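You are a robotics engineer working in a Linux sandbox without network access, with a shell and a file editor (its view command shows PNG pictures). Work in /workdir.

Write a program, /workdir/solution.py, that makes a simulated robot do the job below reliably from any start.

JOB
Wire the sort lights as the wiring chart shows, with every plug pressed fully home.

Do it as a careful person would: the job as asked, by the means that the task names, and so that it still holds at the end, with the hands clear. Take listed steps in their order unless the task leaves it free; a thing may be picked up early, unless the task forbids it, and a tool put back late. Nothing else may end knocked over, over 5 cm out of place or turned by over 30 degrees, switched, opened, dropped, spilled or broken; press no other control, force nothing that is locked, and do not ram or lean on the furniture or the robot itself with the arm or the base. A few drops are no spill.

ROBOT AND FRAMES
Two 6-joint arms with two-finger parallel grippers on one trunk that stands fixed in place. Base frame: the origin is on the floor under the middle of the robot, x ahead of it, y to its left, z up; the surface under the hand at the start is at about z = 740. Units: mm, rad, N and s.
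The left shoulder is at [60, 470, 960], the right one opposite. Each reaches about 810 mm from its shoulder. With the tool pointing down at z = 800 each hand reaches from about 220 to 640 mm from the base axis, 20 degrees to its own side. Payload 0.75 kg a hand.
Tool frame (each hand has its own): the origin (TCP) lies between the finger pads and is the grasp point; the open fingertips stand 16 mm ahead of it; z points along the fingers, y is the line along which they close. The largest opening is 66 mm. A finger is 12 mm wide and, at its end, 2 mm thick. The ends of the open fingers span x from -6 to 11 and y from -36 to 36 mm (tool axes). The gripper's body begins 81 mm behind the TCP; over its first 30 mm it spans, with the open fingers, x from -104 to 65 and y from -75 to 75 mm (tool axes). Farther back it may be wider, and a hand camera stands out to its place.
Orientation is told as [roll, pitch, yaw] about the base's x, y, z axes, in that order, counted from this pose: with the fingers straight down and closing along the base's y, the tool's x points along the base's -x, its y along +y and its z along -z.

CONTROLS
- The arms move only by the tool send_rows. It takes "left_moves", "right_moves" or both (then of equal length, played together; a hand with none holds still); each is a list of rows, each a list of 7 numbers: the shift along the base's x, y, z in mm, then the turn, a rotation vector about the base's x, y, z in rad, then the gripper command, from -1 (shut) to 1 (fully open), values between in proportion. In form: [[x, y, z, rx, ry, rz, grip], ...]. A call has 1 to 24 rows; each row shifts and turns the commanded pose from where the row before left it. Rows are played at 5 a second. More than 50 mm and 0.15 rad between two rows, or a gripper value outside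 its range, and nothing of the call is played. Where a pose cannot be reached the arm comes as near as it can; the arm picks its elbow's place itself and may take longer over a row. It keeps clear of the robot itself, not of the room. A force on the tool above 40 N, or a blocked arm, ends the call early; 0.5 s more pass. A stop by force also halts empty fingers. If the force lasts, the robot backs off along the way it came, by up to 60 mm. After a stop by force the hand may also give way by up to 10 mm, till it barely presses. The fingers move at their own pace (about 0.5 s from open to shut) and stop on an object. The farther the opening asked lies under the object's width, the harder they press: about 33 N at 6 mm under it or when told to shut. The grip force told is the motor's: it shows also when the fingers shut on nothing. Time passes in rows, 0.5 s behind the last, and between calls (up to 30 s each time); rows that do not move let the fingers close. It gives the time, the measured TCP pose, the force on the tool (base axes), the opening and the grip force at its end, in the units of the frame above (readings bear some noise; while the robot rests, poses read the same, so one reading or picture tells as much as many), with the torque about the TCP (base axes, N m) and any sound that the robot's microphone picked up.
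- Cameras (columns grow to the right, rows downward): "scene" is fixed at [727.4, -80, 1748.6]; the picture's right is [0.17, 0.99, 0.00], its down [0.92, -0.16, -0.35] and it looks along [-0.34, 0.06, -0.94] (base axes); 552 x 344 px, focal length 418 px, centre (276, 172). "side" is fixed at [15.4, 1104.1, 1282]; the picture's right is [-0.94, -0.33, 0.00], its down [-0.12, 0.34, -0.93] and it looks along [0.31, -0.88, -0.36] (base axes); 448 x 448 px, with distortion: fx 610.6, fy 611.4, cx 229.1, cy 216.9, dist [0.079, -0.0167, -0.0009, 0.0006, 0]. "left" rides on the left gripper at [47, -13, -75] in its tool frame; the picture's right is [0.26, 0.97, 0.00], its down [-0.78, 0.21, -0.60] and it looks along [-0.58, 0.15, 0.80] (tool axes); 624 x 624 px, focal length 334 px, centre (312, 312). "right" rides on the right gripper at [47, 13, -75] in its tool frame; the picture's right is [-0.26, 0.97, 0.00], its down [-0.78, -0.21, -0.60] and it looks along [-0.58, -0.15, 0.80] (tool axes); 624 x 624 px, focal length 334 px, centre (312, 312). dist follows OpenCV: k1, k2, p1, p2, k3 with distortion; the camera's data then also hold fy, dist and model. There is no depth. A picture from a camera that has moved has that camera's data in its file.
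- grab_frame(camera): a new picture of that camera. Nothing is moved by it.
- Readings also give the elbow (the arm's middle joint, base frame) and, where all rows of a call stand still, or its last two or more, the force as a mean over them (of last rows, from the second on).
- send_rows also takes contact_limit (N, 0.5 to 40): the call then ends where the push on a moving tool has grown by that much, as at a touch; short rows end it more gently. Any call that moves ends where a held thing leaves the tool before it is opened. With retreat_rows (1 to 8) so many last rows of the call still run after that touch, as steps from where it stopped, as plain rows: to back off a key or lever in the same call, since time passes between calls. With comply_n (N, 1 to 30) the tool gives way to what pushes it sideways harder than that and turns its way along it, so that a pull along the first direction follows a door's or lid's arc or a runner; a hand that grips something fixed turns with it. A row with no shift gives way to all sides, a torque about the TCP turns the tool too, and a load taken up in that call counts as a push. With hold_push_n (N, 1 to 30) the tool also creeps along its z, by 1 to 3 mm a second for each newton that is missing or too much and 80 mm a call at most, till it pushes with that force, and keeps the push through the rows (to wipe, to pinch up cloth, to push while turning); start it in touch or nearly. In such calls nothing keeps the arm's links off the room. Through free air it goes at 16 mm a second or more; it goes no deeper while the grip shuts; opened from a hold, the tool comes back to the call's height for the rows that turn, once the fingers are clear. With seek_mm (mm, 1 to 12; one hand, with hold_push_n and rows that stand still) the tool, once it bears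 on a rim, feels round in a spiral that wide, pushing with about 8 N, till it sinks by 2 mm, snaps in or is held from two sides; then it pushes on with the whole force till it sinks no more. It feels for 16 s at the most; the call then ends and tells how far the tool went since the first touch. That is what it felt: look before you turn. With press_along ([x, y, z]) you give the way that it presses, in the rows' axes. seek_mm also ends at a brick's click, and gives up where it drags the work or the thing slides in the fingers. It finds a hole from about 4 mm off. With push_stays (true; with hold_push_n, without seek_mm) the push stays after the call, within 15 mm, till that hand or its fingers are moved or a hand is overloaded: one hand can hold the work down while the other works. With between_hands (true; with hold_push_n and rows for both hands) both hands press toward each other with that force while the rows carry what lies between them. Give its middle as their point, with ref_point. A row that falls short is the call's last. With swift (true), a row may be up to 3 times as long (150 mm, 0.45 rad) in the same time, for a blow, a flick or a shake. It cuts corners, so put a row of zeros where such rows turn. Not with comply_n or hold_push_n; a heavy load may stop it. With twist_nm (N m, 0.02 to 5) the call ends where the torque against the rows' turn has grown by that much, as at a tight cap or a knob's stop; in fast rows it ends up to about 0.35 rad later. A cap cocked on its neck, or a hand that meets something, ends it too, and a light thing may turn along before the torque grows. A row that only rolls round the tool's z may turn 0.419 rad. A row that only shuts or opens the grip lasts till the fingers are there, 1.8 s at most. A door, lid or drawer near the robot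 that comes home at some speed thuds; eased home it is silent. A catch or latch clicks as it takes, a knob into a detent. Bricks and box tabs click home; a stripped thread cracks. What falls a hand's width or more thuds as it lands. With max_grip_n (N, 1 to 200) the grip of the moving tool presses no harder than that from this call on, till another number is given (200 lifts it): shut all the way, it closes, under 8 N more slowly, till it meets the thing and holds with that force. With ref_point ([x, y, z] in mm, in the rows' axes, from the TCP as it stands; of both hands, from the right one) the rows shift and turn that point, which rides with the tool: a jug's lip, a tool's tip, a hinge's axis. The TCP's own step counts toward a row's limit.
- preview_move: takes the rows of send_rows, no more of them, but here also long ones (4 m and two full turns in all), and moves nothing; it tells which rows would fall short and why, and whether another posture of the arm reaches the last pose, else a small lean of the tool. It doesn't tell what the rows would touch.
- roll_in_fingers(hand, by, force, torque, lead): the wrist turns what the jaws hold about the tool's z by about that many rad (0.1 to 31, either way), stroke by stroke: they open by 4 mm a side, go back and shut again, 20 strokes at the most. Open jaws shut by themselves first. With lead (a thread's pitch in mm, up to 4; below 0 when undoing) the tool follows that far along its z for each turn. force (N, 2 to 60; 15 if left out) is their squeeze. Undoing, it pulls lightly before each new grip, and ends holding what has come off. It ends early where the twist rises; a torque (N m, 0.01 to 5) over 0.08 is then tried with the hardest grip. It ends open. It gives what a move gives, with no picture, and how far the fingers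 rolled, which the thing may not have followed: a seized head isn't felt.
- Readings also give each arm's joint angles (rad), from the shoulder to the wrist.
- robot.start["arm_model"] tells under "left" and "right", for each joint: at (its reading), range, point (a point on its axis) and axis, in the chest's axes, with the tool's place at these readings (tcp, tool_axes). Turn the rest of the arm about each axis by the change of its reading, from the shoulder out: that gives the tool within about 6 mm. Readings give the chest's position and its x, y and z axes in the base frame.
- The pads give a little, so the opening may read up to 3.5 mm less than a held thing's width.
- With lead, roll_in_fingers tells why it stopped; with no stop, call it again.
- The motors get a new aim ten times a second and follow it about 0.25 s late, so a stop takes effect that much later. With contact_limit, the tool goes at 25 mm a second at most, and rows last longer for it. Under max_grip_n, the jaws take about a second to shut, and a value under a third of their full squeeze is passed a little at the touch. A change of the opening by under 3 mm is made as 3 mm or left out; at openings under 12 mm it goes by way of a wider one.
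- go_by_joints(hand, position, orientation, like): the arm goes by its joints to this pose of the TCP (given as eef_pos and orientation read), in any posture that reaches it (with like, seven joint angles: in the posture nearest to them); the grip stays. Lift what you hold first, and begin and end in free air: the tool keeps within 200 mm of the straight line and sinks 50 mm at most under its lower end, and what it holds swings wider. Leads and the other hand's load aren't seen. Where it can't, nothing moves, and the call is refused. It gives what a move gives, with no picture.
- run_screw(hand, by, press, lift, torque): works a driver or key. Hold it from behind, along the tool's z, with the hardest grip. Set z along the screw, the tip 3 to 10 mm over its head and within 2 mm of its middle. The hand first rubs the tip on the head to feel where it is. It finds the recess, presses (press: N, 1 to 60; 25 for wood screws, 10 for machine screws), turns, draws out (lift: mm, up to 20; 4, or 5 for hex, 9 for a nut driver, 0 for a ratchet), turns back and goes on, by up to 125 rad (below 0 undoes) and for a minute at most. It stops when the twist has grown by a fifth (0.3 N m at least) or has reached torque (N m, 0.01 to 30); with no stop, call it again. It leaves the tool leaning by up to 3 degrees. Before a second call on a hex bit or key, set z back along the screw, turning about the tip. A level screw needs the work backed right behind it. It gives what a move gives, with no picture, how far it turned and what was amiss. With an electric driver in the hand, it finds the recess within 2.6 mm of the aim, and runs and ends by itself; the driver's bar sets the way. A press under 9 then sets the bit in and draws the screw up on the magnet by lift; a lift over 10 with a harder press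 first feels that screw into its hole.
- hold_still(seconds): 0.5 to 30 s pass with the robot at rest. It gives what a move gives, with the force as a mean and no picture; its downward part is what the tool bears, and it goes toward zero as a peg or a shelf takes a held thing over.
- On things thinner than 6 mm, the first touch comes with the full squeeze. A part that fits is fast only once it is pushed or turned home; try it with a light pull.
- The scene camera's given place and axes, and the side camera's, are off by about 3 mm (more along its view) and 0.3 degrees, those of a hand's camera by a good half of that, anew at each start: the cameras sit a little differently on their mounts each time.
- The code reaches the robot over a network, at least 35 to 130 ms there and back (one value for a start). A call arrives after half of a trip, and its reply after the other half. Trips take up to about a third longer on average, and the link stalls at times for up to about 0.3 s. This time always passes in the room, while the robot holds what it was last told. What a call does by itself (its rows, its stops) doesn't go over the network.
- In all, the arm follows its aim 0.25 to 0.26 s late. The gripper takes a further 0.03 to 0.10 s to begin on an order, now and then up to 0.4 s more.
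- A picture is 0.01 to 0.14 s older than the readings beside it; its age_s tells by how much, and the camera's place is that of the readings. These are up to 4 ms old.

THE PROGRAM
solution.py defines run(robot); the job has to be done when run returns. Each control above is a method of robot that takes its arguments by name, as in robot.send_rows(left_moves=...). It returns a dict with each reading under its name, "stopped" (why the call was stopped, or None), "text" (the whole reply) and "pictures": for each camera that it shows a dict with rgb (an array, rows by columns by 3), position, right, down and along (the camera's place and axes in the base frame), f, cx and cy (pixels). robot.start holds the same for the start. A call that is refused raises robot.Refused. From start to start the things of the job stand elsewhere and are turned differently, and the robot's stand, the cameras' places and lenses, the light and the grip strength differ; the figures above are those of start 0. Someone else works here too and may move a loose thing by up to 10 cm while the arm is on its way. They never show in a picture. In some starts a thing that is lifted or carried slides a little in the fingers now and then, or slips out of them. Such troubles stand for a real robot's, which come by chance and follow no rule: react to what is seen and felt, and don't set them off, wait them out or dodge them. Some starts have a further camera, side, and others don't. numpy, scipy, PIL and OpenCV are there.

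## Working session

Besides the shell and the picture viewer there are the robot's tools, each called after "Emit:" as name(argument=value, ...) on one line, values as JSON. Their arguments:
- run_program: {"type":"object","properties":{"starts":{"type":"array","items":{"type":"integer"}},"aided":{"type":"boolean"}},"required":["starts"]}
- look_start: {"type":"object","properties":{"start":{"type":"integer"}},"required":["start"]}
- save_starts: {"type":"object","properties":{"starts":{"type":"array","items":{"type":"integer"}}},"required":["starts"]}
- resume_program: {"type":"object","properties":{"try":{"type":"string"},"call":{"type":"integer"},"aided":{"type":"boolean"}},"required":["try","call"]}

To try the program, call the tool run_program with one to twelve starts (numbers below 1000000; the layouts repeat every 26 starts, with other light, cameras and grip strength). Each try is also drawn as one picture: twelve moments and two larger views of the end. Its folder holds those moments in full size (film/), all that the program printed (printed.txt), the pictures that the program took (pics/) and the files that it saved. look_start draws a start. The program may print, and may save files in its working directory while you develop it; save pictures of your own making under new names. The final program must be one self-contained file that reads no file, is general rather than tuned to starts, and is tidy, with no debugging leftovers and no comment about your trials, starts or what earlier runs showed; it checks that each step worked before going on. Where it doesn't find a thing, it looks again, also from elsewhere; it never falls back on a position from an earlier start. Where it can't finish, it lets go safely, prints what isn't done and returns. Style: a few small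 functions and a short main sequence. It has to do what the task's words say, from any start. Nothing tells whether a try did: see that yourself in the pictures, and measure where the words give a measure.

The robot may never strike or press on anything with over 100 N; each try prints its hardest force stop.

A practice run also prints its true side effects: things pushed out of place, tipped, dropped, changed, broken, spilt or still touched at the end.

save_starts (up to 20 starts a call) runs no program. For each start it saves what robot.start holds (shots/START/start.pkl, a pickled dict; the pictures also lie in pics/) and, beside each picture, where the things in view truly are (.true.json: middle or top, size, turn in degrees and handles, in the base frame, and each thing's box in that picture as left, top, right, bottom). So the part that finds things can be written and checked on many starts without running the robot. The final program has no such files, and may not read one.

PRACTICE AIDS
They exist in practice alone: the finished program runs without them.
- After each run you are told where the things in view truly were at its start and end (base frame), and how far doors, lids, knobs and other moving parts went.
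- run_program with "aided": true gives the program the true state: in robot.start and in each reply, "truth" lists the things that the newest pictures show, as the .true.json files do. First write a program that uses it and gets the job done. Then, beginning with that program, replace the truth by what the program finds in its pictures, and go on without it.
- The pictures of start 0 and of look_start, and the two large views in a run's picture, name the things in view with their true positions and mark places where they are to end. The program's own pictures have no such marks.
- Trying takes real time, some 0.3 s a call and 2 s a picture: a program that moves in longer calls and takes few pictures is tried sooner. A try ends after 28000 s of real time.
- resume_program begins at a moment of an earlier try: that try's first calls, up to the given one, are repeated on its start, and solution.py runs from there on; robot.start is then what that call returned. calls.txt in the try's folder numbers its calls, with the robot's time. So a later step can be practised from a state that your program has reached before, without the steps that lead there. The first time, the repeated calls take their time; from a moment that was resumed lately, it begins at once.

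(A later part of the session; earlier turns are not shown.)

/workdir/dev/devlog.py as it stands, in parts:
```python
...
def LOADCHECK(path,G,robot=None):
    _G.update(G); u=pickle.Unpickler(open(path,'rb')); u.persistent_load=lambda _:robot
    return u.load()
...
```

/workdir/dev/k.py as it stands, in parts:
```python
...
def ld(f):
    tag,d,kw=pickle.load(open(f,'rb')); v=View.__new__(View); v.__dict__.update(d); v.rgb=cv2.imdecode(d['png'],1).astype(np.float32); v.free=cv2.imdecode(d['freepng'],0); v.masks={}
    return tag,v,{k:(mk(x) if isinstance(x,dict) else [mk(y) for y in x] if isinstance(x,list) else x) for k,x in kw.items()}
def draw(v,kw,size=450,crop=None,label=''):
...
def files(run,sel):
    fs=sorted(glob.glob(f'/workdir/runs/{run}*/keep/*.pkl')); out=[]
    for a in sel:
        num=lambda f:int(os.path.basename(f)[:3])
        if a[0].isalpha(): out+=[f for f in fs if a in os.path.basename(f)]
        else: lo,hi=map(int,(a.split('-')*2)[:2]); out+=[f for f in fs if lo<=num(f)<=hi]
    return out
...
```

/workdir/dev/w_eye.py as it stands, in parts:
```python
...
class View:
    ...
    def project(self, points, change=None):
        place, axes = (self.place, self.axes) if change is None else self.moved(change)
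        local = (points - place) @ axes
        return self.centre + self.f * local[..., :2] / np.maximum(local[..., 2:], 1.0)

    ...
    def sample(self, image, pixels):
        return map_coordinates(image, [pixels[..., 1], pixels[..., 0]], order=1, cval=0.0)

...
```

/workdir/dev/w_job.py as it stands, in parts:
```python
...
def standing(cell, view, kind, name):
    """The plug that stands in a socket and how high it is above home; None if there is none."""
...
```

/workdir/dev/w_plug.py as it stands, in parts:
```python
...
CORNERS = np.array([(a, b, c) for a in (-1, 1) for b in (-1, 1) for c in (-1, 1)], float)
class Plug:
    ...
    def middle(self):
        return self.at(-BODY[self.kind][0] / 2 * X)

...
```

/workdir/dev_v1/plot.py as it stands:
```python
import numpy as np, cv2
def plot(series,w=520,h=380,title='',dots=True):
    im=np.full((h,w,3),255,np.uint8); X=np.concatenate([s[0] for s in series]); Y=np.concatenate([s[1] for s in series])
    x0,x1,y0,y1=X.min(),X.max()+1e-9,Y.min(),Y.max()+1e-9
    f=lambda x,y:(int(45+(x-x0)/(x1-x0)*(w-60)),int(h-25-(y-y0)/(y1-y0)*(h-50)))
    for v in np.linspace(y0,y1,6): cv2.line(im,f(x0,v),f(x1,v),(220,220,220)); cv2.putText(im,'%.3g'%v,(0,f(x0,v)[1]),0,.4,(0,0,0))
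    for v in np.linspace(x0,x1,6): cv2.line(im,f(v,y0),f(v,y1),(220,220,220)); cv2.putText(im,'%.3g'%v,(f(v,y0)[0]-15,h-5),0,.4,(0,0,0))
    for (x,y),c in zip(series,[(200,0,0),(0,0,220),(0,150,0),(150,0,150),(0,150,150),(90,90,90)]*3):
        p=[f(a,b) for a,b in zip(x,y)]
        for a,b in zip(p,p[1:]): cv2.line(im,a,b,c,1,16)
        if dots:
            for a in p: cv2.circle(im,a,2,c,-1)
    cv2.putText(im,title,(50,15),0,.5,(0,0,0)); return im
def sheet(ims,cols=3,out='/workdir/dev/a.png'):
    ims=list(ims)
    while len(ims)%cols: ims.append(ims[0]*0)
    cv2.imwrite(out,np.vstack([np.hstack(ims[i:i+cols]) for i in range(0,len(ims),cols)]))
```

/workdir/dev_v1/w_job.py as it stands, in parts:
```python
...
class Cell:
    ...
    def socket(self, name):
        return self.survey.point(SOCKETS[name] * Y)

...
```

```bash
cd /workdir && cat dev/devlog.py dev/s.sh dev/k.py dev/dev_err.py; ls runs; ls runs/022*; cat dev/resume.txt
```

```text
import numpy as np, pickle, copy, os
_f=[None]; _n=[0]
def fmt(a):
    if isinstance(a,np.ndarray): return '['+' '.join(('%.3f' if np.abs(a).max()<.3 else '%.2f' if np.abs(a).max()<5 else '%.1f')%v for v in a.ravel())+']'
    if isinstance(a,(float,np.floating)): return '%.2f'%a
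    return str(a)
def LOG(*a):
    if os.environ.get('OFFLINE'):
        if os.environ['OFFLINE']=='v': print(*map(fmt,a))
        return
    if _f[0] is None: _f[0]=open('log.txt','w')
    print(*map(fmt,a),file=_f[0],flush=True)
def KEEP(tag,view,**kw):
    if os.environ.get('OFFLINE'): return
    import cv2
    _n[0]+=1; os.makedirs('keep',exist_ok=True); d={k:v for k,v in view.__dict__.items() if k not in('rgb','free','masks','log')}
    d['png']=cv2.imencode('.png',view.rgb.astype(np.uint8))[1]; d['freepng']=cv2.imencode('.png',view.free)[1]
    D=lambda u:{a:b for a,b in u.__dict__.items() if a in('kind','place','axes','score','crowding','ground')}
    kw={k:(D(v) if hasattr(v,'kind') else [D(u) for u in v] if isinstance(v,list) else v) for k,v in kw.items()}
    pickle.dump((tag,d,kw),open('keep/%03d_%s.pkl'%(_n[0],tag),'wb')); LOG('KEEP',_n[0],tag)

# ---- checkpoints: CHECK(cell,tag,**locals) ; resume with dev/resume.txt = run folder name
_G={}; _calls=[0]
class Counted:
    def __init__(s,r): s.__dict__['r']=r
    def __getattr__(s,k):
        v=getattr(s.r,k)
        if k in('send_rows','go_by_joints','grab_frame','hold_still','preview_move'):
            def f(**kw):
                _calls[0]+=1
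                return v(**kw)
            return f
        return v
def _rebuild(name): c=_G[name]; return c.__new__(c)
def _unpng(b):
    import cv2; return cv2.imdecode(b,-1)
def _unpngf(b): return _unpng(b).astype(np.float32)
class _P(pickle.Pickler):
    def persistent_id(s,o): return 'robot' if isinstance(o,Counted) else None
    def reducer_override(s,o):
        import cv2
        if type(o).__name__ in('Cell','Arm','Survey','Plug','View') and not isinstance(o,type):
            d=dict(o.__dict__)
            if 'masks' in d: d['masks']={}
            if 'reply' in d: d['reply']={k:v for k,v in d['reply'].items() if k!='pictures'}
            return _rebuild,(type(o).__name__,),d
        if isinstance(o,np.ndarray) and o.shape[:2]==(624,624): return (_unpngf if o.dtype==np.float32 else _unpng),(cv2.imencode('.png',o.astype(np.uint8))[1],)
        return NotImplemented
def CHECK(cell,tag,**kw):
    if os.environ.get('OFFLINE'): return
    os.makedirs('check',exist_ok=True)
    _P(open('check/%04d_%s.pkl'%(_calls[0],tag),'wb')).dump((tag,cell,kw)); LOG('CHECK',_calls[0],tag,max(a.reply['time_s'] for a in cell.arms))
def LOADCHECK(path,G,robot=None):
    _G.update(G); u=pickle.Unpickler(open(path,'rb')); u.persistent_load=lambda _:robot
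    return u.load()
def RESUME(robot,G):
    import glob
    if robot.start.get('time_s',1)==0: return None
    run,call=open('/workdir/dev/resume.txt').read().split()[:2]
    tag,cell,kw=LOADCHECK(glob.glob(f'/workdir/runs/{run}*/check/{int(call):04d}_*')[-1],G,robot); _calls[0]=int(call); LOG('RESUMED',run,call,tag)
    if os.path.exists('/workdir/dev/after.py'):
        H=dict(G); H.update(kw); H['cell']=cell; exec(open('/workdir/dev/after.py').read(),H)
        if H.get('END'): raise SystemExit
    return cell
#!/bin/bash
# summary of a run
for r in /workdir/runs/$1*; do echo "== $r"; grep -a "${2:-PLAN\|SEATED\|TROUBLE\|LAY\|standing}" $r/log.txt | cut -c1-${3:-170}; grep -a -A20 Traceback $r/printed.txt | tail -n 4;  grep -a missing $r/printed.txt; done
import os; os.environ.setdefault('OFFLINE','1')
from w_job import *; import glob,sys,pickle
from plot import sheet
def mk(d): p=Plug(d['kind'],d['place'],d['axes'],d['score']); p.ground=d.get('ground',740.); return p
def ld(f):
    tag,d,kw=pickle.load(open(f,'rb')); v=View.__new__(View); v.__dict__.update(d); v.rgb=cv2.imdecode(d['png'],1).astype(np.float32); v.free=cv2.imdecode(d['freepng'],0); v.masks={}
    return tag,v,{k:(mk(x) if isinstance(x,dict) else [mk(y) for y in x] if isinstance(x,list) else x) for k,x in kw.items()}
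def draw(v,kw,size=450,crop=None,label=''):
    im=(255*(v.rgb[:,:,::-1]/255)**.7).astype(np.uint8); x0,y0,w=crop or (0,0,624); k=size/w
    im=cv2.warpAffine(im,np.array([[k,0,-x0*k],[0,k,-y0*k]]),(size,size),flags=cv2.INTER_CUBIC) if k>1 else cv2.resize(im[y0:y0+w,x0:x0+w],(size,size),interpolation=cv2.INTER_AREA)
    T=lambda u:tuple(int(round(a)) for a in (u-[x0,y0])*k)
    for p in kw.get('plugs',[]):
        a,b=v.project(np.array([p.middle(),p.tip()])); cv2.arrowedLine(im,T(a),T(b),(255,255,0),1,tipLength=.3); cv2.putText(im,'%s%.0f'%(p.kind[0],p.score*100),T(b+[3,12]),0,.45,(0,255,255),1)
    for p in kw.get('plugs',[]):
        for u in trace_cord(v,p): cv2.circle(im,T(u),1,(255,0,0),-1)
    for key,c in (('before',(255,0,255)),('plug',(0,255,0))):
        if key in kw:
            p=kw[key]; P,n,r,m=outline(v,p); P=p.at(P)
            for u in v.project(P)+n*(r*v.f/np.linalg.norm(P-v.place,axis=1))[:,None]: cv2.circle(im,T(u),1,c,-1)
    cv2.putText(im,label,(3,15),0,.5,(0,255,255),1); return im
def files(run,sel):
    fs=sorted(glob.glob(f'/workdir/runs/{run}*/keep/*.pkl')); out=[]
    for a in sel:
        num=lambda f:int(os.path.basename(f)[:3])
        if a[0].isalpha(): out+=[f for f in fs if a in os.path.basename(f)]
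        else: lo,hi=map(int,(a.split('-')*2)[:2]); out+=[f for f in fs if lo<=num(f)<=hi]
    return out
if __name__=='__main__':
    a=sys.argv[1:]; cols,size,crop=4,450,None
    while a[0].startswith('-'):
        k=a.pop(0); v=a.pop(0)
        if k=='-c': cols=int(v)
        if k=='-s': size=int(v)
        if k=='-r': crop=list(map(int,v.split(',')))
    ims=[]
    for f in files(a[0],a[1:]):
        tag,v,kw=ld(f); ims.append(draw(v,kw,size,crop,f.split('/')[-3][:3]+'/'+os.path.basename(f)[:-4]))
    sheet(ims,cols)
import sys,re,glob,numpy as np
for f in sorted(glob.glob(f'/workdir/runs/{sys.argv[1]}*/log.txt')):
    for l in open(f,errors='ignore'):
        if l.startswith(('follow','jump')):
            a=[np.array(x.split(),float) for x in re.findall(r'\[([^\]]*)\]',l)]
            if np.abs(a[2]).max()>float(sys.argv[2]): print(f.split('/')[-2][4:],l.strip()[:170])
003_start0
004_start0
005_start0
005_start5
006_start0
007_start0
008_start0
009_start0
010_start0
011_start0
012_start0
013_start0
014_start0
015_start0
016_start0
017_start0
018_start0
019_start0
020_start0
020_start1
020_start2
021_start0
022_start0
022_start1
022_start2
022_start5
runs/022_start0:
calls.txt
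check
film
film.png
keep
log.txt
pics
printed.txt
solution.py

runs/022_start1:
calls.txt
check
film
film.png
keep
log.txt
pics
printed.txt
solution.py

runs/022_start2:
calls.txt
check
film
film.png
keep
log.txt
pics
printed.txt
solution.py

runs/022_start5:
calls.txt
check
film
film.png
keep
log.txt
pics
printed.txt
solution.py
020_start0 39
```

```bash
cd /workdir && grep -E "standing|SEATED|probe|back " runs/022_start5/printed.txt | cut -c1-200 | head -150
```

```text
(no output)
```

```bash
cd /workdir && grep -aE "standing|SEATED|probe|back |TROUBLE" runs/022_start5/log.txt | cut -c1-160 | head -150
```

```text
  probe [0.000 0.000 0.000] 6 [0.70 0.05 -3.78] [-0.075 0.003 0.027] [2.3, 1.0, 6.1] False
  probe [0.000 0.000 0.000] 11 [0.2 -0.4 -7.4] [0.38 0.16 -0.34] [4.7, 0.6, 10.1] False
  probe [0.000 0.000 0.000] 14 [0.4 -0.3 -9.5] [0.84 0.31 -0.64] [0.2, -0.2, 14.6] False
  probe [0.000 0.000 0.000] 17 [0.4 -0.3 -9.6] [0.87 0.26 -0.64] [1.6, -1.7, 19.6] False
  probe [0.000 0.000 0.000] 20 [0.4 -0.3 -9.9] [0.82 0.51 -0.68] [-0.3, -1.6, 23.1] False
standing BUZZER IN 0.58 1.00 [-0.15 -0.24 3.76] [-2.40 0.97 -1.93]
CHECK 44 back 53.40
  back 6 [1.09 -0.49 -0.26] [-2.0, -0.5, 12.9] 7.80 False
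  back 12 [1.19 -0.64 -0.45] [-0.3, 0.4, 15.0] 7.80 False
  back 17 [1.19 -0.64 -0.65] [2.8, 0.7, 19.5] 7.80 False
  back 21 [0.96 -1.38 -2.67] [2.3, -0.8, 21.3] 8.10 False
  back 24 [0.68 -1.31 -3.21] [5.3, 1.7, 26.9] 8.50 False
  back 27 [0.67 -1.35 -3.31] [6.0, 2.4, 31.4] 8.50 False
  back 29 [0.68 -1.43 -3.41] [5.3, 2.5, 34.3] 8.50 False
  back 31 [0.74 -1.38 -4.08] [7.1, 3.9, 31.5] 8.10 True
SEATED BUZZER IN 69.10
  probe [0.000 0.000 0.000] 6 [1.11 -0.30 -3.53] [0.144 -0.010 -0.047] [1.0, 1.5, 6.3] False
  probe [0.000 0.000 0.000] 11 [0.6 -0.2 -7.1] [0.24 0.32 -0.23] [0.8, -0.2, 11.9] False
  probe [0.000 0.000 0.000] 14 [0.2 -0.3 -9.7] [0.45 0.70 -0.50] [0.5, -1.8, 16.6] False
  probe [0.000 0.000 0.000] 17 [-1.5 -0.3 -13.3] [0.70 1.29 -0.65] [5.3, -0.4, 15.5] True
standing D OUT 0.66 1.00 [0.35 -0.59 -0.16] [-0.19 1.62 -1.22]
SEATED D OUT 96.80
  probe [0.000 0.000 0.000] 6 [-0.22 -0.14 -1.88] [0.181 0.046 0.278] [-0.2, -1.2, 9.2] False
  probe [0.000 0.000 0.000] 11 [-0.8 0.4 -6.8] [0.84 0.45 0.17] [6.6, 2.5, 9.8] False
  probe [0.000 0.000 0.000] 14 [-0.8 0.4 -8.7] [1.26 0.66 -0.07] [4.5, 0.1, 15.3] False
  probe [0.000 0.000 0.000] 17 [-0.7 0.5 -10.4] [1.72 0.83 -0.23] [3.5, -1.1, 20.1] False
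  probe [0.000 0.000 0.000] 20 [-0.6 0.8 -11.9] [2.19 1.29 -0.12] [3.1, -0.5, 21.7] False
standing C OUT 0.60 1.00 [0.16 -0.65 0.34] [2.11 1.49 -1.39]
CHECK 119 back 137.60
  back 6 [-0.50 -0.31 -0.46] [-1.7, -4.8, 8.3] 8.10 False
  back 12 [-0.55 -0.18 -0.78] [-2.9, -4.5, 16.1] 8.10 False
  back 17 [-0.39 0.19 -1.51] [3.3, 1.8, 20.4] 8.10 False
  back 21 [-0.08 0.25 -1.87] [-0.5, -3.2, 27.6] 8.10 False
  back 24 [-0.01 0.29 -1.88] [1.2, -2.4, 31.4] 8.10 False
  back 27 [0.91 0.57 -2.23] [2.4, 1.0, 36.4] 8.10 False
  back 29 [1.17 0.63 -2.27] [-1.8, -3.5, 39.0] 8.10 False
TROUBLE in press stopped in row 2 (right hand): the force on the tool passed its limit at 47 N (the readings are from after the stop); the commanded pose is now
standing C OUT 0.63 1.00 [-0.23 -0.39 -0.27] [0.50 -0.08 -0.40]
SEATED C OUT 154.10
TROUBLE holding this hand cannot bring the plug to its socket as it holds it 12.90
TROUBLE this hand cannot bring the plug to its socket as it holds it
TROUBLE the plug is not where it was seen
TROUBLE the plug is not where it was seen
TROUBLE the plug is not where it was seen
TROUBLE the plug is not where it was seen
TROUBLE holding this hand cannot bring the plug to its socket as it holds it 12.90
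TROUBLE this hand cannot bring the plug to its socket as it holds it
  probe [0.000 0.000 0.000] 6 [0.86 -0.32 -3.19] [0.244 0.051 -0.211] [-0.8, -1.6, 7.2] False
  probe [0.000 0.000 0.000] 11 [0.9 -0.3 -6.5] [0.62 0.37 -0.41] [3.2, 0.5, 12.1] False
  probe [0.000 0.000 0.000] 14 [0.9 -0.2 -7.8] [1.11 0.58 -0.61] [-2.7, -3.8, 17.8] False
  probe [0.000 0.000 0.000] 17 [1.0 -0.0 -8.0] [1.54 0.66 -0.84] [-1.3, -1.5, 21.3] False
  probe [0.000 0.000 0.000] 20 [0.2 -0.2 -10.4] [1.97 1.34 -1.03] [2.2, -0.9, 23.0] False
standing D IN 0.65 1.00 [-0.50 -0.25 1.38] [1.71 -0.94 -1.43]
CHECK 232 back 253.90
  back 6 [0.23 0.66 -0.52] [-2.9, -3.3, 9.5] 8.10 False
  back 12 [0.03 0.45 -0.83] [-4.4, -4.8, 16.9] 8.10 False
  back 17 [-0.22 0.30 -2.28] [-2.0, -1.9, 21.1] 8.10 True
SEATED D IN 265.10
  probe [0.000 0.000 0.000] 6 [-0.34 -0.35 -3.25] [-0.197 0.274 0.270] [1.1, 1.2, 7.5] False
  probe [0.000 0.000 0.000] 11 [-0.3 0.1 -7.9] [-0.64 0.66 0.40] [3.6, 0.0, 11.7] False
  probe [0.000 0.000 0.000] 14 [-0.4 -0.2 -9.8] [-0.97 1.14 0.53] [1.4, 2.1, 15.5] False
  probe [0.000 0.000 0.000] 17 [-0.4 -0.4 -13.2] [-1.44 1.60 0.85] [2.7, 0.4, 19.0] True
standing B OUT 0.54 1.00 [0.11 0.19 -0.72] [-1.02 1.57 1.06]
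SEATED B OUT 308.80
  probe [0.000 0.000 0.000] 6 [0.42 -0.26 -4.20] [0.286 -0.004 -0.185] [1.2, -3.6, 8.8] False
  probe [0.000 0.000 0.000] 11 [0.4 -0.2 -8.2] [1.06 0.43 -0.30] [4.0, 0.9, 12.8] False
  probe [0.000 0.000 0.000] 14 [0.7 -0.1 -9.8] [1.62 0.77 -0.45] [4.8, 3.5, 16.2] False
  probe [0.000 0.000 0.000] 17 [0.8 0.1 -11.4] [1.98 1.15 -0.70] [-3.1, -4.2, 23.6] False
  probe [0.000 0.000 0.000] 20 [0.8 0.0 -11.5] [2.03 1.25 -0.64] [-0.8, -2.0, 26.5] False
standing C IN 0.66 1.00 [0.06 -0.36 1.90] [1.60 -0.21 -1.69]
CHECK 307 back 341.40
  back 6 [0.38 0.49 -0.28] [-3.0, -5.4, 9.9] 8.10 False
  back 12 [-0.17 0.22 -2.63] [-2.5, -1.9, 16.4] 8.10 True
SEATED C IN 351.70
  probe [0.000 0.000 0.000] 6 [0.03 -0.33 -2.15] [0.04 0.62 0.22] [-6.2, 7.9, 11.4] False
  probe [0.000 0.000 0.000] 11 [1.03 -0.08 -3.22] [0.02 0.78 0.09] [1.8, 3.9, 15.9] False
  probe [0.000 0.000 0.000] 14 [-0.3 0.7 -9.7] [-0.16 1.44 0.32] [2.5, 0.5, 16.3] False
  probe [0.000 0.000 0.000] 17 [-0.3 0.5 -11.0] [-0.70 1.79 0.76] [2.0, 0.0, 19.6] False
  probe [0.000 0.000 0.000] 20 [-0.8 0.4 -14.4] [-0.92 2.49 1.02] [4.1, 1.5, 19.8] True
standing A OUT 0.52 1.00 [0.24 0.30 -0.16] [-0.43 1.56 1.27]
SEATED A OUT 397.90
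TROUBLE the fingers do not hold the plug
  probe [0.000 0.000 0.000] 6 [0.41 -0.55 -1.65] [-0.41 0.20 0.15] [-1.3, 3.0, 9.7] False
  probe [0.000 0.000 0.000] 11 [0.2 0.3 -7.3] [-0.66 0.78 0.49] [1.9, 0.7, 11.2] False
  probe [0.000 0.000 0.000] 14 [0.2 0.2 -10.1] [-1.25 1.20 0.68] [1.1, -0.2, 15.6] False
  probe [0.000 0.000 0.000] 17 [0.3 0.2 -10.3] [-1.68 1.67 1.08] [-1.9, 3.6, 22.5] False
  probe [0.000 0.000 0.000] 20 [0.5 0.2 -10.6] [-1.93 1.79 1.34] [-0.7, 1.5, 27.6] False
standing B IN 0.62 1.00 [-0.11 0.02 2.71] [-0.43 -1.45 2.58]
CHECK 401 back 443.70
  back 6 [0.83 -0.03 -0.51] [-3.2, 5.7, 9.6] 8.10 False
  back 12 [-0.07 -0.23 -2.78] [-2.5, 3.6, 14.5] 8.10 True
SEATED B IN 453.80
  probe [0.000 0.000 0.000] 6 [0.61 2.68 -0.98] [0.04 -0.15 0.56] [-10.1, 4.3, 12.9] False
  probe [0.000 0.000 0.000] 11 [1.04 2.62 -1.00] [0.24 0.11 0.42] [-12.3, 4.4, 20.6] False
  probe [-2.00 -0.01 0.00] 6 [-0.32 -0.04 -3.08] [0.098 0.163 0.119] [-5.8, 2.6, 10.1] False
  probe [-2.00 -0.01 0.00] 11 [-0.6 0.2 -5.0] [-0.07 0.77 0.12] [-5.1, 2.5, 14.7] False
  probe [-2.00 -0.01 0.00] 14 [-0.5 0.1 -7.1] [-0.36 1.21 0.31] [-6.1, 3.9, 18.9] False
  probe [-2.00 -0.01 0.00] 17 [-0.4 0.2 -8.2] [-0.72 1.65 0.61] [-5.5, 3.1, 22.1] False
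  probe [-2.00 -0.01 0.00] 20 [0.0 -0.1 -8.9] [-0.48 1.97 0.46] [-10.7, 2.1, 33.2] True
standing CONTROLLER DATA 0.60 0.98 [-0.06 -0.59 -0.77] [0.4 -0.5 -5.2]
SEATED CONTROLLER DATA 529.90
  probe [0.000 0.000 0.000] 6 [0.13 0.56 -2.38] [-0.140 0.137 0.172] [-1.8, 0.0, 7.1] False
  probe [0.000 0.000 0.000] 11 [-0.13 0.76 -3.99] [-0.33 0.53 0.25] [-0.3, -0.2, 12.6] False
  probe [0.000 0.000 0.000] 14 [-0.10 0.89 -4.90] [-0.45 0.93 0.40] [3.6, -0.3, 14.1] False
  probe [0.000 0.000 0.000] 17 [-0.1 0.8 -5.6] [-0.56 1.26 0.29] [6.1, -1.4, 15.4] False
  probe [0.000 0.000 0.000] 20 [-0.1 0.9 -6.9] [-0.76 1.76 0.16] [8.1, 0.0, 17.9] False
standing SCANNER DATA 0.50 0.99 [-0.06 -0.15 2.20] [-0.68 0.04 -0.20]
CHECK 511 back 560.10
  back 6 [0.00 0.71 -0.78] [-1.7, -0.5, 6.6] 8.10 False
  back 12 [-0.63 0.72 -2.12] [-1.5, 0.6, 14.0] 8.10 True
SEATED SCANNER DATA 570.20
  probe [0.000 0.000 0.000] 6 [-0.24 -0.28 -2.78] [0.016 0.106 0.246] [1.0, 0.2, 6.1] False
  probe [0.000 0.000 0.000] 11 [-0.6 0.5 -7.0] [-0.18 0.50 0.34] [4.5, -1.4, 9.1] False
  probe [0.000 0.000 0.000] 14 [-0.8 0.4 -9.2] [-0.54 0.69 0.67] [1.9, 0.6, 14.5] False
  probe [0.000 0.000 0.000] 17 [-0.8 0.1 -10.7] [-0.95 1.16 0.81] [2.3, 0.8, 15.8] False
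  probe [0.000 0.000 0.000] 20 [-1.4 0.3 -12.9] [-1.44 1.70 1.01] [6.3, 0.1, 19.5] False
standing A IN 0.63 1.00 [0.02 0.88 0.81] [-1.70 1.27 1.39]
CHECK 560 back 618.00
  back 6 [0.67 -0.25 0.14] [-0.9, 0.0, 8.5] 8.10 False
  back 12 [0.76 -0.54 -0.46] [1.0, 0.1, 15.4] 8.10 False
  back 17 [0.61 -0.63 -1.41] [1.9, 0.5, 23.8] 8.10 False
  back 21 [0.64 -0.83 -1.59] [2.7, 0.3, 26.1] 8.10 False
  back 24 [0.83 -1.01 -1.80] [1.4, 1.4, 30.7] 8.10 False
  back 27 [1.07 -1.01 -1.89] [3.9, -0.4, 31.5] 8.10 False
  back 29 [1.46 -0.99 -2.02] [2.3, 1.6, 35.2] 8.10 False
  back 31 [1.74 -0.94 -2.13] [6.3, -1.0, 38.4] 8.10 False
standing A IN 0.64 1.00 [-0.36 0.50 0.03] [-1.83 -0.74 -0.06]
SEATED A IN 633.70
TROUBLE holding it found no way there; nothing moved 15.90
TROUBLE it found no way there; nothing moved
TROUBLE holding it found no way there; nothing moved 15.90
TROUBLE it found no way there; nothing moved
TROUBLE holding it found no way there; nothing moved 15.90
TROUBLE it found no way there; nothing moved
  probe [0.000 0.000 0.000] 6 [-0.67 0.63 -3.66] [-0.53 -0.01 0.88] [3.0, -0.4, 5.9] False
  probe [0.000 0.000 0.000] 11 [-1.4 0.8 -7.4] [-0.48 0.37 0.95] [3.9, -0.4, 9.4] False
  probe [0.000 0.000 0.000] 14 [-1.4 0.8 -7.9] [-0.51 0.46 1.04] [5.3, -1.3, 12.6] False
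  probe [0.000 0.000 0.000] 17 [-1.4 0.5 -10.0] [-1.02 0.43 1.32] [2.3, -0.5, 17.0] False
  probe [0.000 0.000 0.000] 20 [-1.7 0.6 -11.6] [-1.00 0.63 1.28] [6.0, -0.8, 18.7] False
standing CONTROLLER OUT 0.58 1.00 [-0.36 0.33 1.81] [-0.13 0.10 1.72]
CHECK 674 back 740.90
  back 6 [1.90 -0.41 0.45] [-0.5, -0.8, 5.9] 7.80 False
  back 12 [1.69 0.11 -0.51] [-0.6, 2.2, 14.8] 7.80 False
  back 17 [1.00 0.55 -1.28] [1.4, 0.8, 18.2] 7.80 True
SEATED CONTROLLER OUT 753.80
TROUBLE holding it found no way there; nothing moved 11.80
TROUBLE it found no way there; nothing moved
  probe [0.000 0.000 0.000] 6 [0.42 -1.30 -1.39] [0.034 -0.047 -0.121] [-2.5, 1.2, 6.3] False
  probe [0.000 0.000 0.000] 11 [0.56 -1.25 -1.73] [-0.229 0.103 -0.027] [-4.1, 0.9, 16.6] False
  probe [0.000 0.000 0.000] 14 [0.65 -1.19 -1.95] [-0.35 0.18 -0.15] [-7.7, 1.6, 20.3] False
```

```bash
cd /workdir && head -40 runs/022_start5/calls.txt | cut -c1-260; grep -a -c . runs/022_start5/calls.txt; grep -a -i heard runs/022_start5/calls.txt | cut -c1-300 | head -30
```

```text
1 2.3 s go_by_joints
2 4.1 s go_by_joints
3 4.1 s grab_frame
4 6.0 s go_by_joints
5 6.1 s grab_frame
6 8.0 s go_by_joints
7 8.0 s grab_frame
8 10.3 s go_by_joints
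9 13.0 s go_by_joints
10 13.0 s grab_frame
11 14.9 s go_by_joints
12 15.0 s grab_frame
13 16.9 s go_by_joints
14 17.0 s grab_frame
15 20.7 s go_by_joints
16 21.8 s send_rows
17 21.9 s grab_frame
18 23.4 s send_rows
19 24.2 s send_rows
20 24.9 s send_rows
21 25.7 s send_rows
22 26.8 s send_rows
23 27.8 s send_rows
24 29.2 s send_rows
25 31.1 s send_rows
26 36.5 s send_rows
27 37.3 s send_rows
28 38.3 s send_rows
29 39.9 s send_rows
30 41.5 s send_rows
31 41.6 s grab_frame
32 42.9 s send_rows
33 43.9 s send_rows
34 44.6 s send_rows
35 45.4 s send_rows
36 46.3 s send_rows
37 47.3 s send_rows
38 48.4 s send_rows
39 49.4 s send_rows
40 50.3 s send_rows
844
```

```bash
cd /workdir && grep -aE "standing|SEATED|probe|back |TROUBLE|PLAN|socket|held" runs/022_start5/log.txt | cut -c1-160 | tail -48; for s in 0 1 2 5; do grep -a -B1 "^standing" runs/022_start$s/log.txt | grep -a standing | cut -c1-90; echo; done
```

```text
  back 17 [1.00 0.55 -1.28] [1.4, 0.8, 18.2] 7.80 True
SEATED CONTROLLER OUT 753.80
PLAN ['POWER DC', 'CONTROLLER DC'] left 52 [423.2 321.2 747.1] [-11.1 1.5 3.4] 0.72 0.00 [0.49 0.45 2.43 -2.69 0.34 -0.25]
TROUBLE holding it found no way there; nothing moved 11.80
TROUBLE it found no way there; nothing moved
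PLAN ['POWER DC', 'CONTROLLER DC'] left 60 [363.5 364.5 747.2] [-122.8 -3.9 3.6] 0.73 0.00 [0.02 0.58 2.03 0.59 0.94 0.50]
KEEP 94 held
held 0.39 [-0.71 -0.51 -0.50] [0.073 -0.218 0.109]
socket CONTROLLER DC [0.70 -0.32 0.72] [-0.001 0.101 0.034]
  probe [0.000 0.000 0.000] 6 [0.42 -1.30 -1.39] [0.034 -0.047 -0.121] [-2.5, 1.2, 6.3] False
  probe [0.000 0.000 0.000] 11 [0.56 -1.25 -1.73] [-0.229 0.103 -0.027] [-4.1, 0.9, 16.6] False
  probe [0.000 0.000 0.000] 14 [0.65 -1.19 -1.95] [-0.35 0.18 -0.15] [-7.7, 1.6, 20.3] False
  probe [-2.00 -0.01 0.00] 6 [-1.49 -0.88 -1.60] [-0.03 0.05 -0.36] [-3.3, 1.9, 9.7] False
  probe [-2.00 -0.01 0.00] 11 [-1.42 -0.64 -1.92] [0.04 0.12 -0.38] [-3.1, 3.1, 17.7] False
  probe [-2.00 -0.01 0.00] 14 [-1.38 -0.56 -2.06] [-0.075 0.225 -0.235] [-5.7, 1.1, 18.2] False
  probe [2.00 0.01 0.00] 6 [1.45 -0.22 -2.56] [0.128 -0.078 -0.269] [-2.6, 1.7, 8.5] False
  probe [2.00 0.01 0.00] 11 [2.28 0.30 -4.71] [-0.158 0.117 -0.259] [4.4, 0.7, 9.3] False
  probe [2.00 0.01 0.00] 14 [2.2 0.5 -7.1] [-0.24 0.58 -0.25] [1.9, -0.3, 14.4] False
  probe [2.00 0.01 0.00] 17 [2.5 0.3 -7.8] [-0.47 0.66 -0.31] [1.3, 0.8, 18.7] False
  probe [2.00 0.01 0.00] 20 [2.0 0.5 -9.3] [-0.59 1.11 -0.31] [-0.5, 1.9, 22.1] False
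socket CONTROLLER DC [0.63 -0.74 0.56] [0.020 0.227 0.142]
standing CONTROLLER DC 0.61 1.00 [0.05 -0.39 2.42] [-0.37 -0.09 -3.35]
CHECK 774 back 862.40
  back 6 [1.37 0.54 0.11] [-1.4, -0.2, 8.2] 8.10 False
  back 12 [1.60 0.80 -0.36] [-0.7, 0.2, 14.2] 8.10 False
  back 17 [1.59 1.35 -1.49] [-1.0, 0.5, 19.2] 8.10 False
  back 21 [1.26 1.64 -2.14] [0.3, 0.0, 23.5] 8.10 True
SEATED CONTROLLER DC 874.40
PLAN ['POWER DC'] left 60 [454.2 323.3 748.6] [133.7 8.4 2.5] 0.68 0.00 [0.44 0.80 1.44 -0.16 1.23 -0.36]
KEEP 100 held
held 0.41 [-0.88 -0.74 -0.49] [-0.9 8.0 -1.5]
socket POWER DC [1.29 -0.75 0.41] [0.079 0.187 0.050]
  probe [0.000 0.000 0.000] 6 [0.02 0.35 -2.05] [0.177 0.149 -0.096] [0.6, 1.3, 5.5] False
  probe [0.000 0.000 0.000] 11 [0.37 0.22 -2.76] [0.48 0.37 -0.34] [2.9, -2.0, 12.2] False
  probe [0.000 0.000 0.000] 14 [0.12 0.36 -3.65] [0.75 0.57 -0.45] [0.7, -1.6, 15.2] False
  probe [0.000 0.000 0.000] 17 [0.15 0.35 -3.86] [0.94 0.67 -0.51] [1.5, -0.9, 17.3] False
  probe [-2.00 0.07 0.00] 6 [-1.71 0.57 -1.01] [0.36 0.40 -0.02] [1.1, -0.7, 5.0] False
  probe [-2.00 0.07 0.00] 11 [-1.75 0.52 -2.52] [0.60 0.75 -0.23] [3.7, -0.8, 9.1] False
  probe [-2.00 0.07 0.00] 14 [-1.83 0.59 -4.11] [0.88 1.04 -0.56] [3.1, -2.9, 13.7] False
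  probe [-2.00 0.07 0.00] 17 [-1.81 0.67 -4.80] [1.21 1.14 -0.72] [2.9, -1.7, 16.8] False
  probe [-2.00 0.07 0.00] 20 [-2.0 0.7 -5.2] [1.59 1.58 -1.19] [3.9, -1.3, 17.5] False
socket POWER DC [0.98 -1.07 0.74] [0.063 0.225 0.076]
standing POWER DC 0.54 1.00 [-0.15 0.02 4.47] [0.20 -0.38 -1.39]
CHECK 834 back 922.00
  back 6 [-0.60 0.47 -0.43] [-0.7, -0.5, 8.0] 8.10 False
  back 12 [-1.94 0.72 -2.36] [-0.3, -1.0, 13.5] 8.10 False
  back 17 [-3.78 0.89 -4.87] [3.1, -0.1, 19.2] 8.10 True
SEATED POWER DC 934.30
standing BUZZER IN 0.58 1.00 [-0.3 -0.0 5.0] [-2.31 0.69 -0.77]
standing BUZZER IN 0.53 1.00 [-0.15 -0.73 2.24] [1.49 0.12 -1.31]
standing D OUT 0.51 1.00 [-0.26 -0.77 -0.77] [0.15 -0.37 0.06]
standing C OUT 0.62 1.00 [-0.07 -0.73 1.64] [0.97 0.45 -0.08]
standing D IN 0.60 1.00 [-0.16 -1.33 -0.33] [1.30 -1.17 -0.71]
standing B OUT 0.62 1.00 [-0.10 -0.59 -0.21] [0.59 0.52 -0.25]
standing C IN 0.67 1.00 [-0.04 -0.40 0.16] [1.43 0.31 0.00]
standing A OUT 0.58 1.00 [0.06 -0.46 0.27] [1.56 0.41 -0.42]
standing B IN 0.63 1.00 [0.180 -0.199 -0.160] [1.97 0.23 -0.47]
standing CONTROLLER DATA 0.58 1.00 [-0.03 0.19 -1.20] [-0.85 -0.22 0.89]
standing SCANNER DATA 0.48 1.00 [0.84 0.24 -0.20] [-1.71 1.26 0.34]
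standing A IN 0.58 1.00 [0.08 0.28 -0.48] [-1.42 -0.21 1.33]
standing CONTROLLER OUT 0.65 1.00 [0.49 1.12 0.49] [-0.65 3.35 0.65]
standing CONTROLLER DC 0.60 1.00 [-0.27 -1.17 0.35] [1.83 -0.15 1.04]
standing POWER DC 0.61 1.00 [0.37 -0.37 0.09] [-0.94 0.27 -0.30]

standing BUZZER IN 0.50 1.00 [-0.26 -0.53 1.05] [-1.28 0.14 0.73]
standing BUZZER IN 0.56 1.00 [-0.58 -0.50 -0.32] [0.31 -1.13 -0.32]
standing D OUT 0.48 1.00 [-0.03 -0.64 -0.74] [-1.25 0.34 -0.36]
standing D OUT 0.54 1.00 [-0.42 -0.30 0.13] [-1.42 -0.01 -0.25]
standing C OUT 0.59 1.00 [-0.15 -0.83 0.80] [0.67 0.71 -0.91]
standing C OUT 0.64 1.00 [-0.47 -0.44 0.05] [1.49 -1.20 -0.62]
standing D IN 0.61 1.00 [-0.10 -0.45 -0.05] [1.90 -1.23 -0.19]
standing D IN 0.71 1.00 [-0.75 -0.26 0.41] [0.61 -1.21 0.72]
standing B OUT 0.60 1.00 [-0.27 -0.85 4.45] [1.52 -0.82 -0.20]
standing C IN 0.60 1.00 [-0.29 -0.37 0.49] [1.09 -0.04 0.74]
standing A OUT 0.61 1.00 [-0.034 0.144 -0.248] [0.07 0.59 -0.13]
standing B IN 0.69 1.00 [-0.20 -0.14 1.92] [0.35 -0.91 -1.85]
standing A IN 0.63 1.00 [0.01 -0.07 0.31] [-1.83 0.50 0.61]
standing CONTROLLER OUT 0.57 1.00 [0.07 0.14 -0.64] [-2.53 0.04 1.18]
standing CONTROLLER DC 0.65 1.00 [-0.29 0.44 -0.12] [-2.60 -0.95 0.69]
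standing POWER DC 0.67 1.00 [-0.24 0.12 4.38] [-0.67 -0.86 -0.65]

standing D OUT 0.62 1.00 [-0.3 -0.4 5.8] [0.18 -0.41 -0.04]
standing D OUT 0.66 1.00 [-0.52 -0.69 0.64] [2.78 -1.47 -1.67]
standing BUZZER IN 0.63 1.00 [-0.18 -1.03 0.03] [-1.03 1.41 0.29]
standing C OUT 0.60 1.00 [0.12 -0.67 1.16] [1.07 0.72 -1.91]
standing D IN 0.55 1.00 [0.38 -0.37 -0.15] [0.97 1.04 -1.09]
standing B OUT 0.57 1.00 [0.19 -0.53 -0.14] [-0.35 0.26 -0.56]
standing C IN 0.68 1.00 [0.31 -0.25 -0.05] [1.06 1.66 -0.70]
standing A OUT 0.57 1.00 [0.32 0.15 -0.68] [-0.74 0.86 1.41]
standing B IN 0.68 1.00 [0.46 -1.49 -0.02] [0.97 1.74 -0.70]
standing CONTROLLER DATA 0.57 1.00 [0.26 0.39 -1.41] [-2.01 0.34 1.51]
standing SCANNER DATA 0.48 0.91 [0.59 -0.06 -1.25] [-0.78 1.68 0.44]
standing A IN 0.60 1.00 [0.21 0.31 0.35] [-2.61 0.76 1.16]
standing CONTROLLER DC 0.59 1.00 [-0.22 0.26 1.96] [-0.01 0.14 2.37]
standing POWER DC 0.57 1.00 [-0.06 -1.15 0.01] [-2.81 -1.18 0.66]

standing BUZZER IN 0.58 1.00 [-0.15 -0.24 3.76] [-2.40 0.97 -1.93]
standing D OUT 0.66 1.00 [0.35 -0.59 -0.16] [-0.19 1.62 -1.22]
standing C OUT 0.60 1.00 [0.16 -0.65 0.34] [2.11 1.49 -1.39]
standing C OUT 0.63 1.00 [-0.23 -0.39 -0.27] [0.50 -0.08 -0.40]
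standing D IN 0.65 1.00 [-0.50 -0.25 1.38] [1.71 -0.94 -1.43]
standing B OUT 0.54 1.00 [0.11 0.19 -0.72] [-1.02 1.57 1.06]
standing C IN 0.66 1.00 [0.06 -0.36 1.90] [1.60 -0.21 -1.69]
standing A OUT 0.52 1.00 [0.24 0.30 -0.16] [-0.43 1.56 1.27]
standing B IN 0.62 1.00 [-0.11 0.02 2.71] [-0.43 -1.45 2.58]
standing CONTROLLER DATA 0.60 0.98 [-0.06 -0.59 -0.77] [0.4 -0.5 -5.2]
standing SCANNER DATA 0.50 0.99 [-0.06 -0.15 2.20] [-0.68 0.04 -0.20]
standing A IN 0.63 1.00 [0.02 0.88 0.81] [-1.70 1.27 1.39]
standing A IN 0.64 1.00 [-0.36 0.50 0.03] [-1.83 -0.74 -0.06]
standing CONTROLLER OUT 0.58 1.00 [-0.36 0.33 1.81] [-0.13 0.10 1.72]
standing CONTROLLER DC 0.61 1.00 [0.05 -0.39 2.42] [-0.37 -0.09 -3.35]
standing POWER DC 0.54 1.00 [-0.15 0.02 4.47] [0.20 -0.38 -1.39]
```

View /workdir/runs/022_start5/film.png

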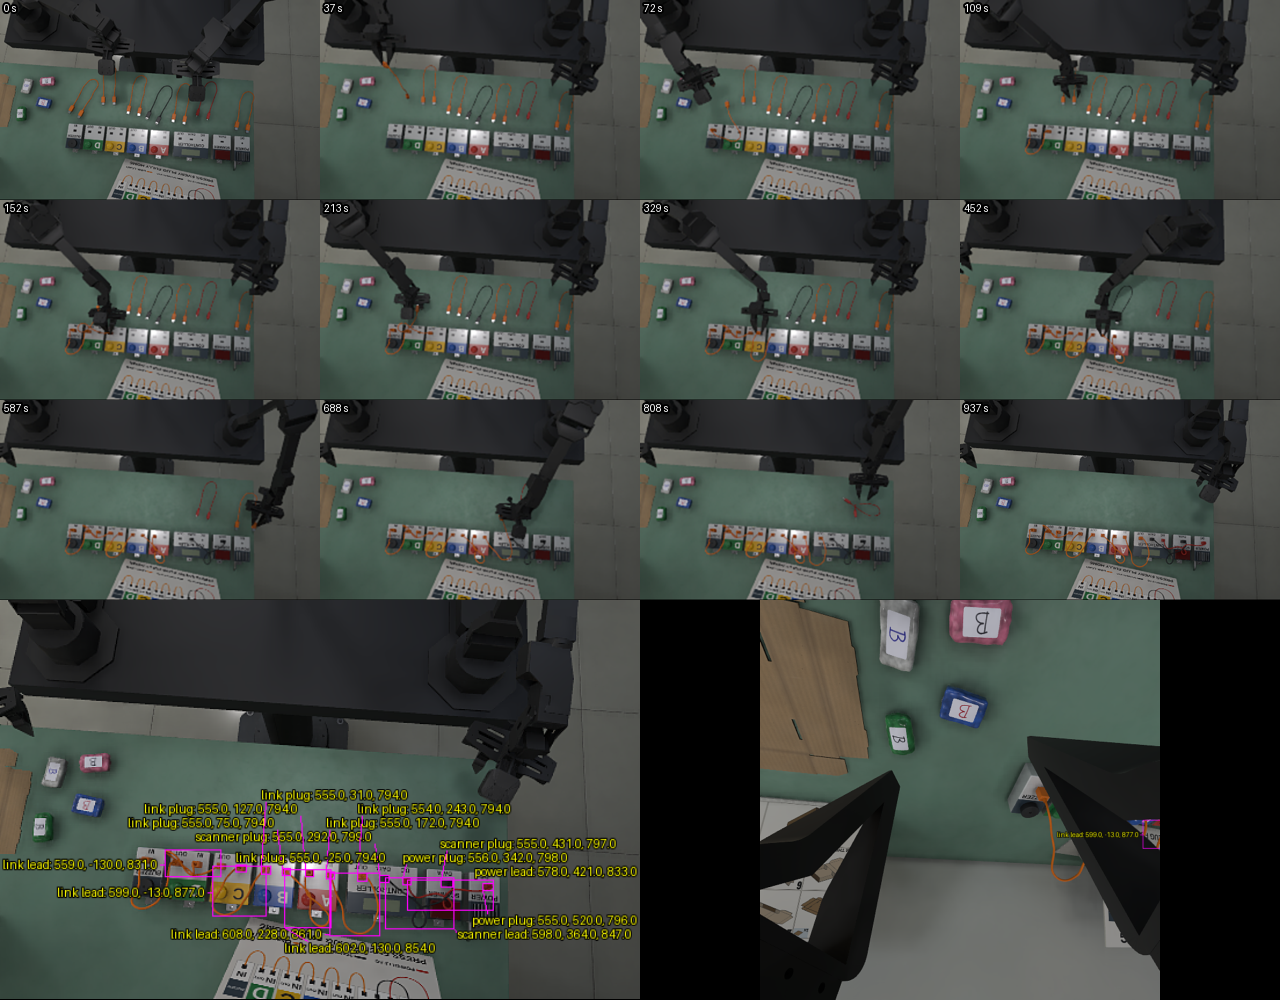

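```bash
cd /workdir/dev && cat > t_stand.py <<'E'
import os,sys; os.environ['OFFLINE']='1'
from k import *
import w_job
run=sys.argv[1]; names=sys.argv[2].split(','); lo,hi=map(int,sys.argv[3].split('-'))
cell=LOADCHECK(sorted(glob.glob(f'/workdir/runs/{run}/check/*'))[-1],vars(w_job))[1]
ims=[]
for f in files(run,[f'{lo}-{hi}']):
    tag,v,kw=ld(f)
    for name in names:
        kind='power' if name.endswith('DC') else 'scanner' if name.endswith('DATA') else 'link'
        s=cell.socket(name)
        if v.change is not None and v.sample(v.free,v.project(s+CORNERS*[5,8,15]+15*Z)).min()>0 and np.linalg.norm(v.place-s)<330:
            p,gap=standing(cell,v,kind,name)
            if p:
                print(os.path.basename(f),name,'%.2f score %.2f dist %.0f'%(gap,p.score,np.linalg.norm(v.place-s)),(v.place-s).round())
                u=v.project(p.middle()); w=int(70*v.f/np.linalg.norm(v.place-s))
                ims.append(draw(v,{'plug':p},300,[int(u[0]-w/2),int(u[1]-w/2),w],os.path.basename(f)[:3]+name[-8:]+' %.1f'%gap))
sheet(ims[:24],6)
E
python3 t_stand.py 022_start5 "CONTROLLER DATA,CONTROLLER DC,SCANNER DATA" 60-110; grep -a -n "KEEP\|SEATED\|PLAN" ../runs/022_start5/log.txt | sed -n '70,140p' | cut -c1-100
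```

```text
064_stand.pkl CONTROLLER DATA -0.71 score 0.59 dist 154 [-141.  -14.   60.]
068_stand.pkl SCANNER DATA 2.33 score 0.50 dist 150 [-135.  -14.   65.]
075_look.pkl CONTROLLER DATA 3.00 score 0.56 dist 271 [-143.   23.  229.]
080_look.pkl CONTROLLER DATA 2.30 score 0.71 dist 294 [-195.   56.  213.]
082_near.pkl CONTROLLER DATA 4.43 score 0.55 dist 198 [-152.  -68.  108.]
087_held.pkl CONTROLLER DATA 2.73 score 0.60 dist 140 [-98. -62.  78.]
088_stand.pkl CONTROLLER DATA -0.72 score 0.57 dist 172 [-135.  -62.   86.]
094_held.pkl CONTROLLER DATA 2.72 score 0.44 dist 124 [-103.   38.   57.]
097_stand.pkl CONTROLLER DATA -0.66 score 0.56 dist 159 [-143.   39.   60.]
097_stand.pkl CONTROLLER DC 2.17 score 0.60 dist 155 [-142.  -12.   60.]
097_stand.pkl SCANNER DATA -0.79 score 0.42 dist 184 [-142. -101.   60.]
102_stand.pkl SCANNER DATA -1.34 score 0.39 dist 177 [-133.   81.   84.]
551:PLAN ['B IN'] left 56 [422.7 153.7 751.6] [-173.3 15.7 -9.8] 0.75 0.00 [0.63 0.89 1.22 0.21 1.25
557:KEEP 50 near
568:KEEP 51 look
573:PLAN ['B IN'] left 64 [425.0 152.8 753.3] [-168.2 20.1 -7.5] 0.72 0.00 [0.68 0.77 1.41 0.08 0.99
579:KEEP 52 near
592:KEEP 53 held
610:KEEP 54 stand
619:SEATED B IN 453.80
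626:KEEP 55 look
632:KEEP 56 look
636:KEEP 57 look
642:KEEP 58 look
649:KEEP 59 look
657:KEEP 60 look
661:PLAN ['SCANNER DATA', 'CONTROLLER DATA'] left 60 [452.2 89.3 748.9] [-21.7 -5.0 -2.4] 0.84 0.00 
669:KEEP 61 near
686:KEEP 62 held
702:KEEP 63 miss
720:KEEP 64 stand
722:SEATED CONTROLLER DATA 529.90
726:KEEP 65 look
731:PLAN ['SCANNER DATA'] left 60 [474.0 293.4 754.4] [-168.7 25.2 -8.7] 0.61 0.00 [0.38 0.68 1.59 0
737:KEEP 66 near
751:KEEP 67 held
766:KEEP 68 stand
775:SEATED SCANNER DATA 570.20
781:KEEP 69 look
787:PLAN ['CONTROLLER OUT', 'A IN'] left 56 [476.2 558.9 747.9] [-11.1 -4.1 -0.4] 0.80 0.00 [-0.38 0
793:KEEP 70 near
809:KEEP 71 held
828:KEEP 72 stand
844:KEEP 73 stand
846:SEATED A IN 633.70
850:KEEP 74 look
855:KEEP 75 look
860:KEEP 76 look
865:KEEP 77 look
870:PLAN ['CONTROLLER OUT'] left 64 [411.3 199.8 749.1] [-160.6 7.5 2.9] 0.85 0.00 [0.54 0.76 1.49 0
876:KEEP 78 near
896:KEEP 79 look
901:KEEP 80 look
906:KEEP 81 look
911:PLAN ['CONTROLLER OUT'] left 56 [414.4 237.9 755.1] [-179.0 20.6 10.7] 0.72 0.11 [0.52 0.69 1.59
917:KEEP 82 near
933:KEEP 83 look
938:PLAN ['CONTROLLER OUT'] left 68 [479.2 230.2 750.2] [-166.4 12.9 11.2] 0.80 0.00 [0.48 0.81 1.35
944:KEEP 84 near
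964:KEEP 85 look
969:PLAN ['CONTROLLER OUT'] left 48 [415.2 235.8 752.9] [-176.9 19.3 1.6] 0.86 0.00 [0.49 0.79 1.43 
975:KEEP 86 near
987:KEEP 87 held
1002:KEEP 88 stand
1014:SEATED CONTROLLER OUT 753.80
1020:KEEP 89 look
1025:KEEP 90 look
1031:PLAN ['POWER DC', 'CONTROLLER DC'] left 52 [423.2 321.2 747.1] [-11.1 1.5 3.4] 0.72 0.00 [0.49 
1037:KEEP 91 near
1065:KEEP 92 look
1071:PLAN ['POWER DC', 'CONTROLLER DC'] left 60 [363.5 364.5 747.2] [-122.8 -3.9 3.6] 0.73 0.00 [0.0
1077:KEEP 93 near
1093:KEEP 94 held
1105:KEEP 95 miss
1114:KEEP 96 miss
1128:KEEP 97 stand
1139:SEATED CONTROLLER DC 874.40
1147:KEEP 98 look
1152:PLAN ['POWER DC'] left 60 [454.2 323.3 748.6] [133.7 8.4 2.5] 0.68 0.00 [0.44 0.80 1.44 -0.16 1
1158:KEEP 99 near
1172:KEEP 100 held
1184:KEEP 101 miss
1202:KEEP 102 stand
```

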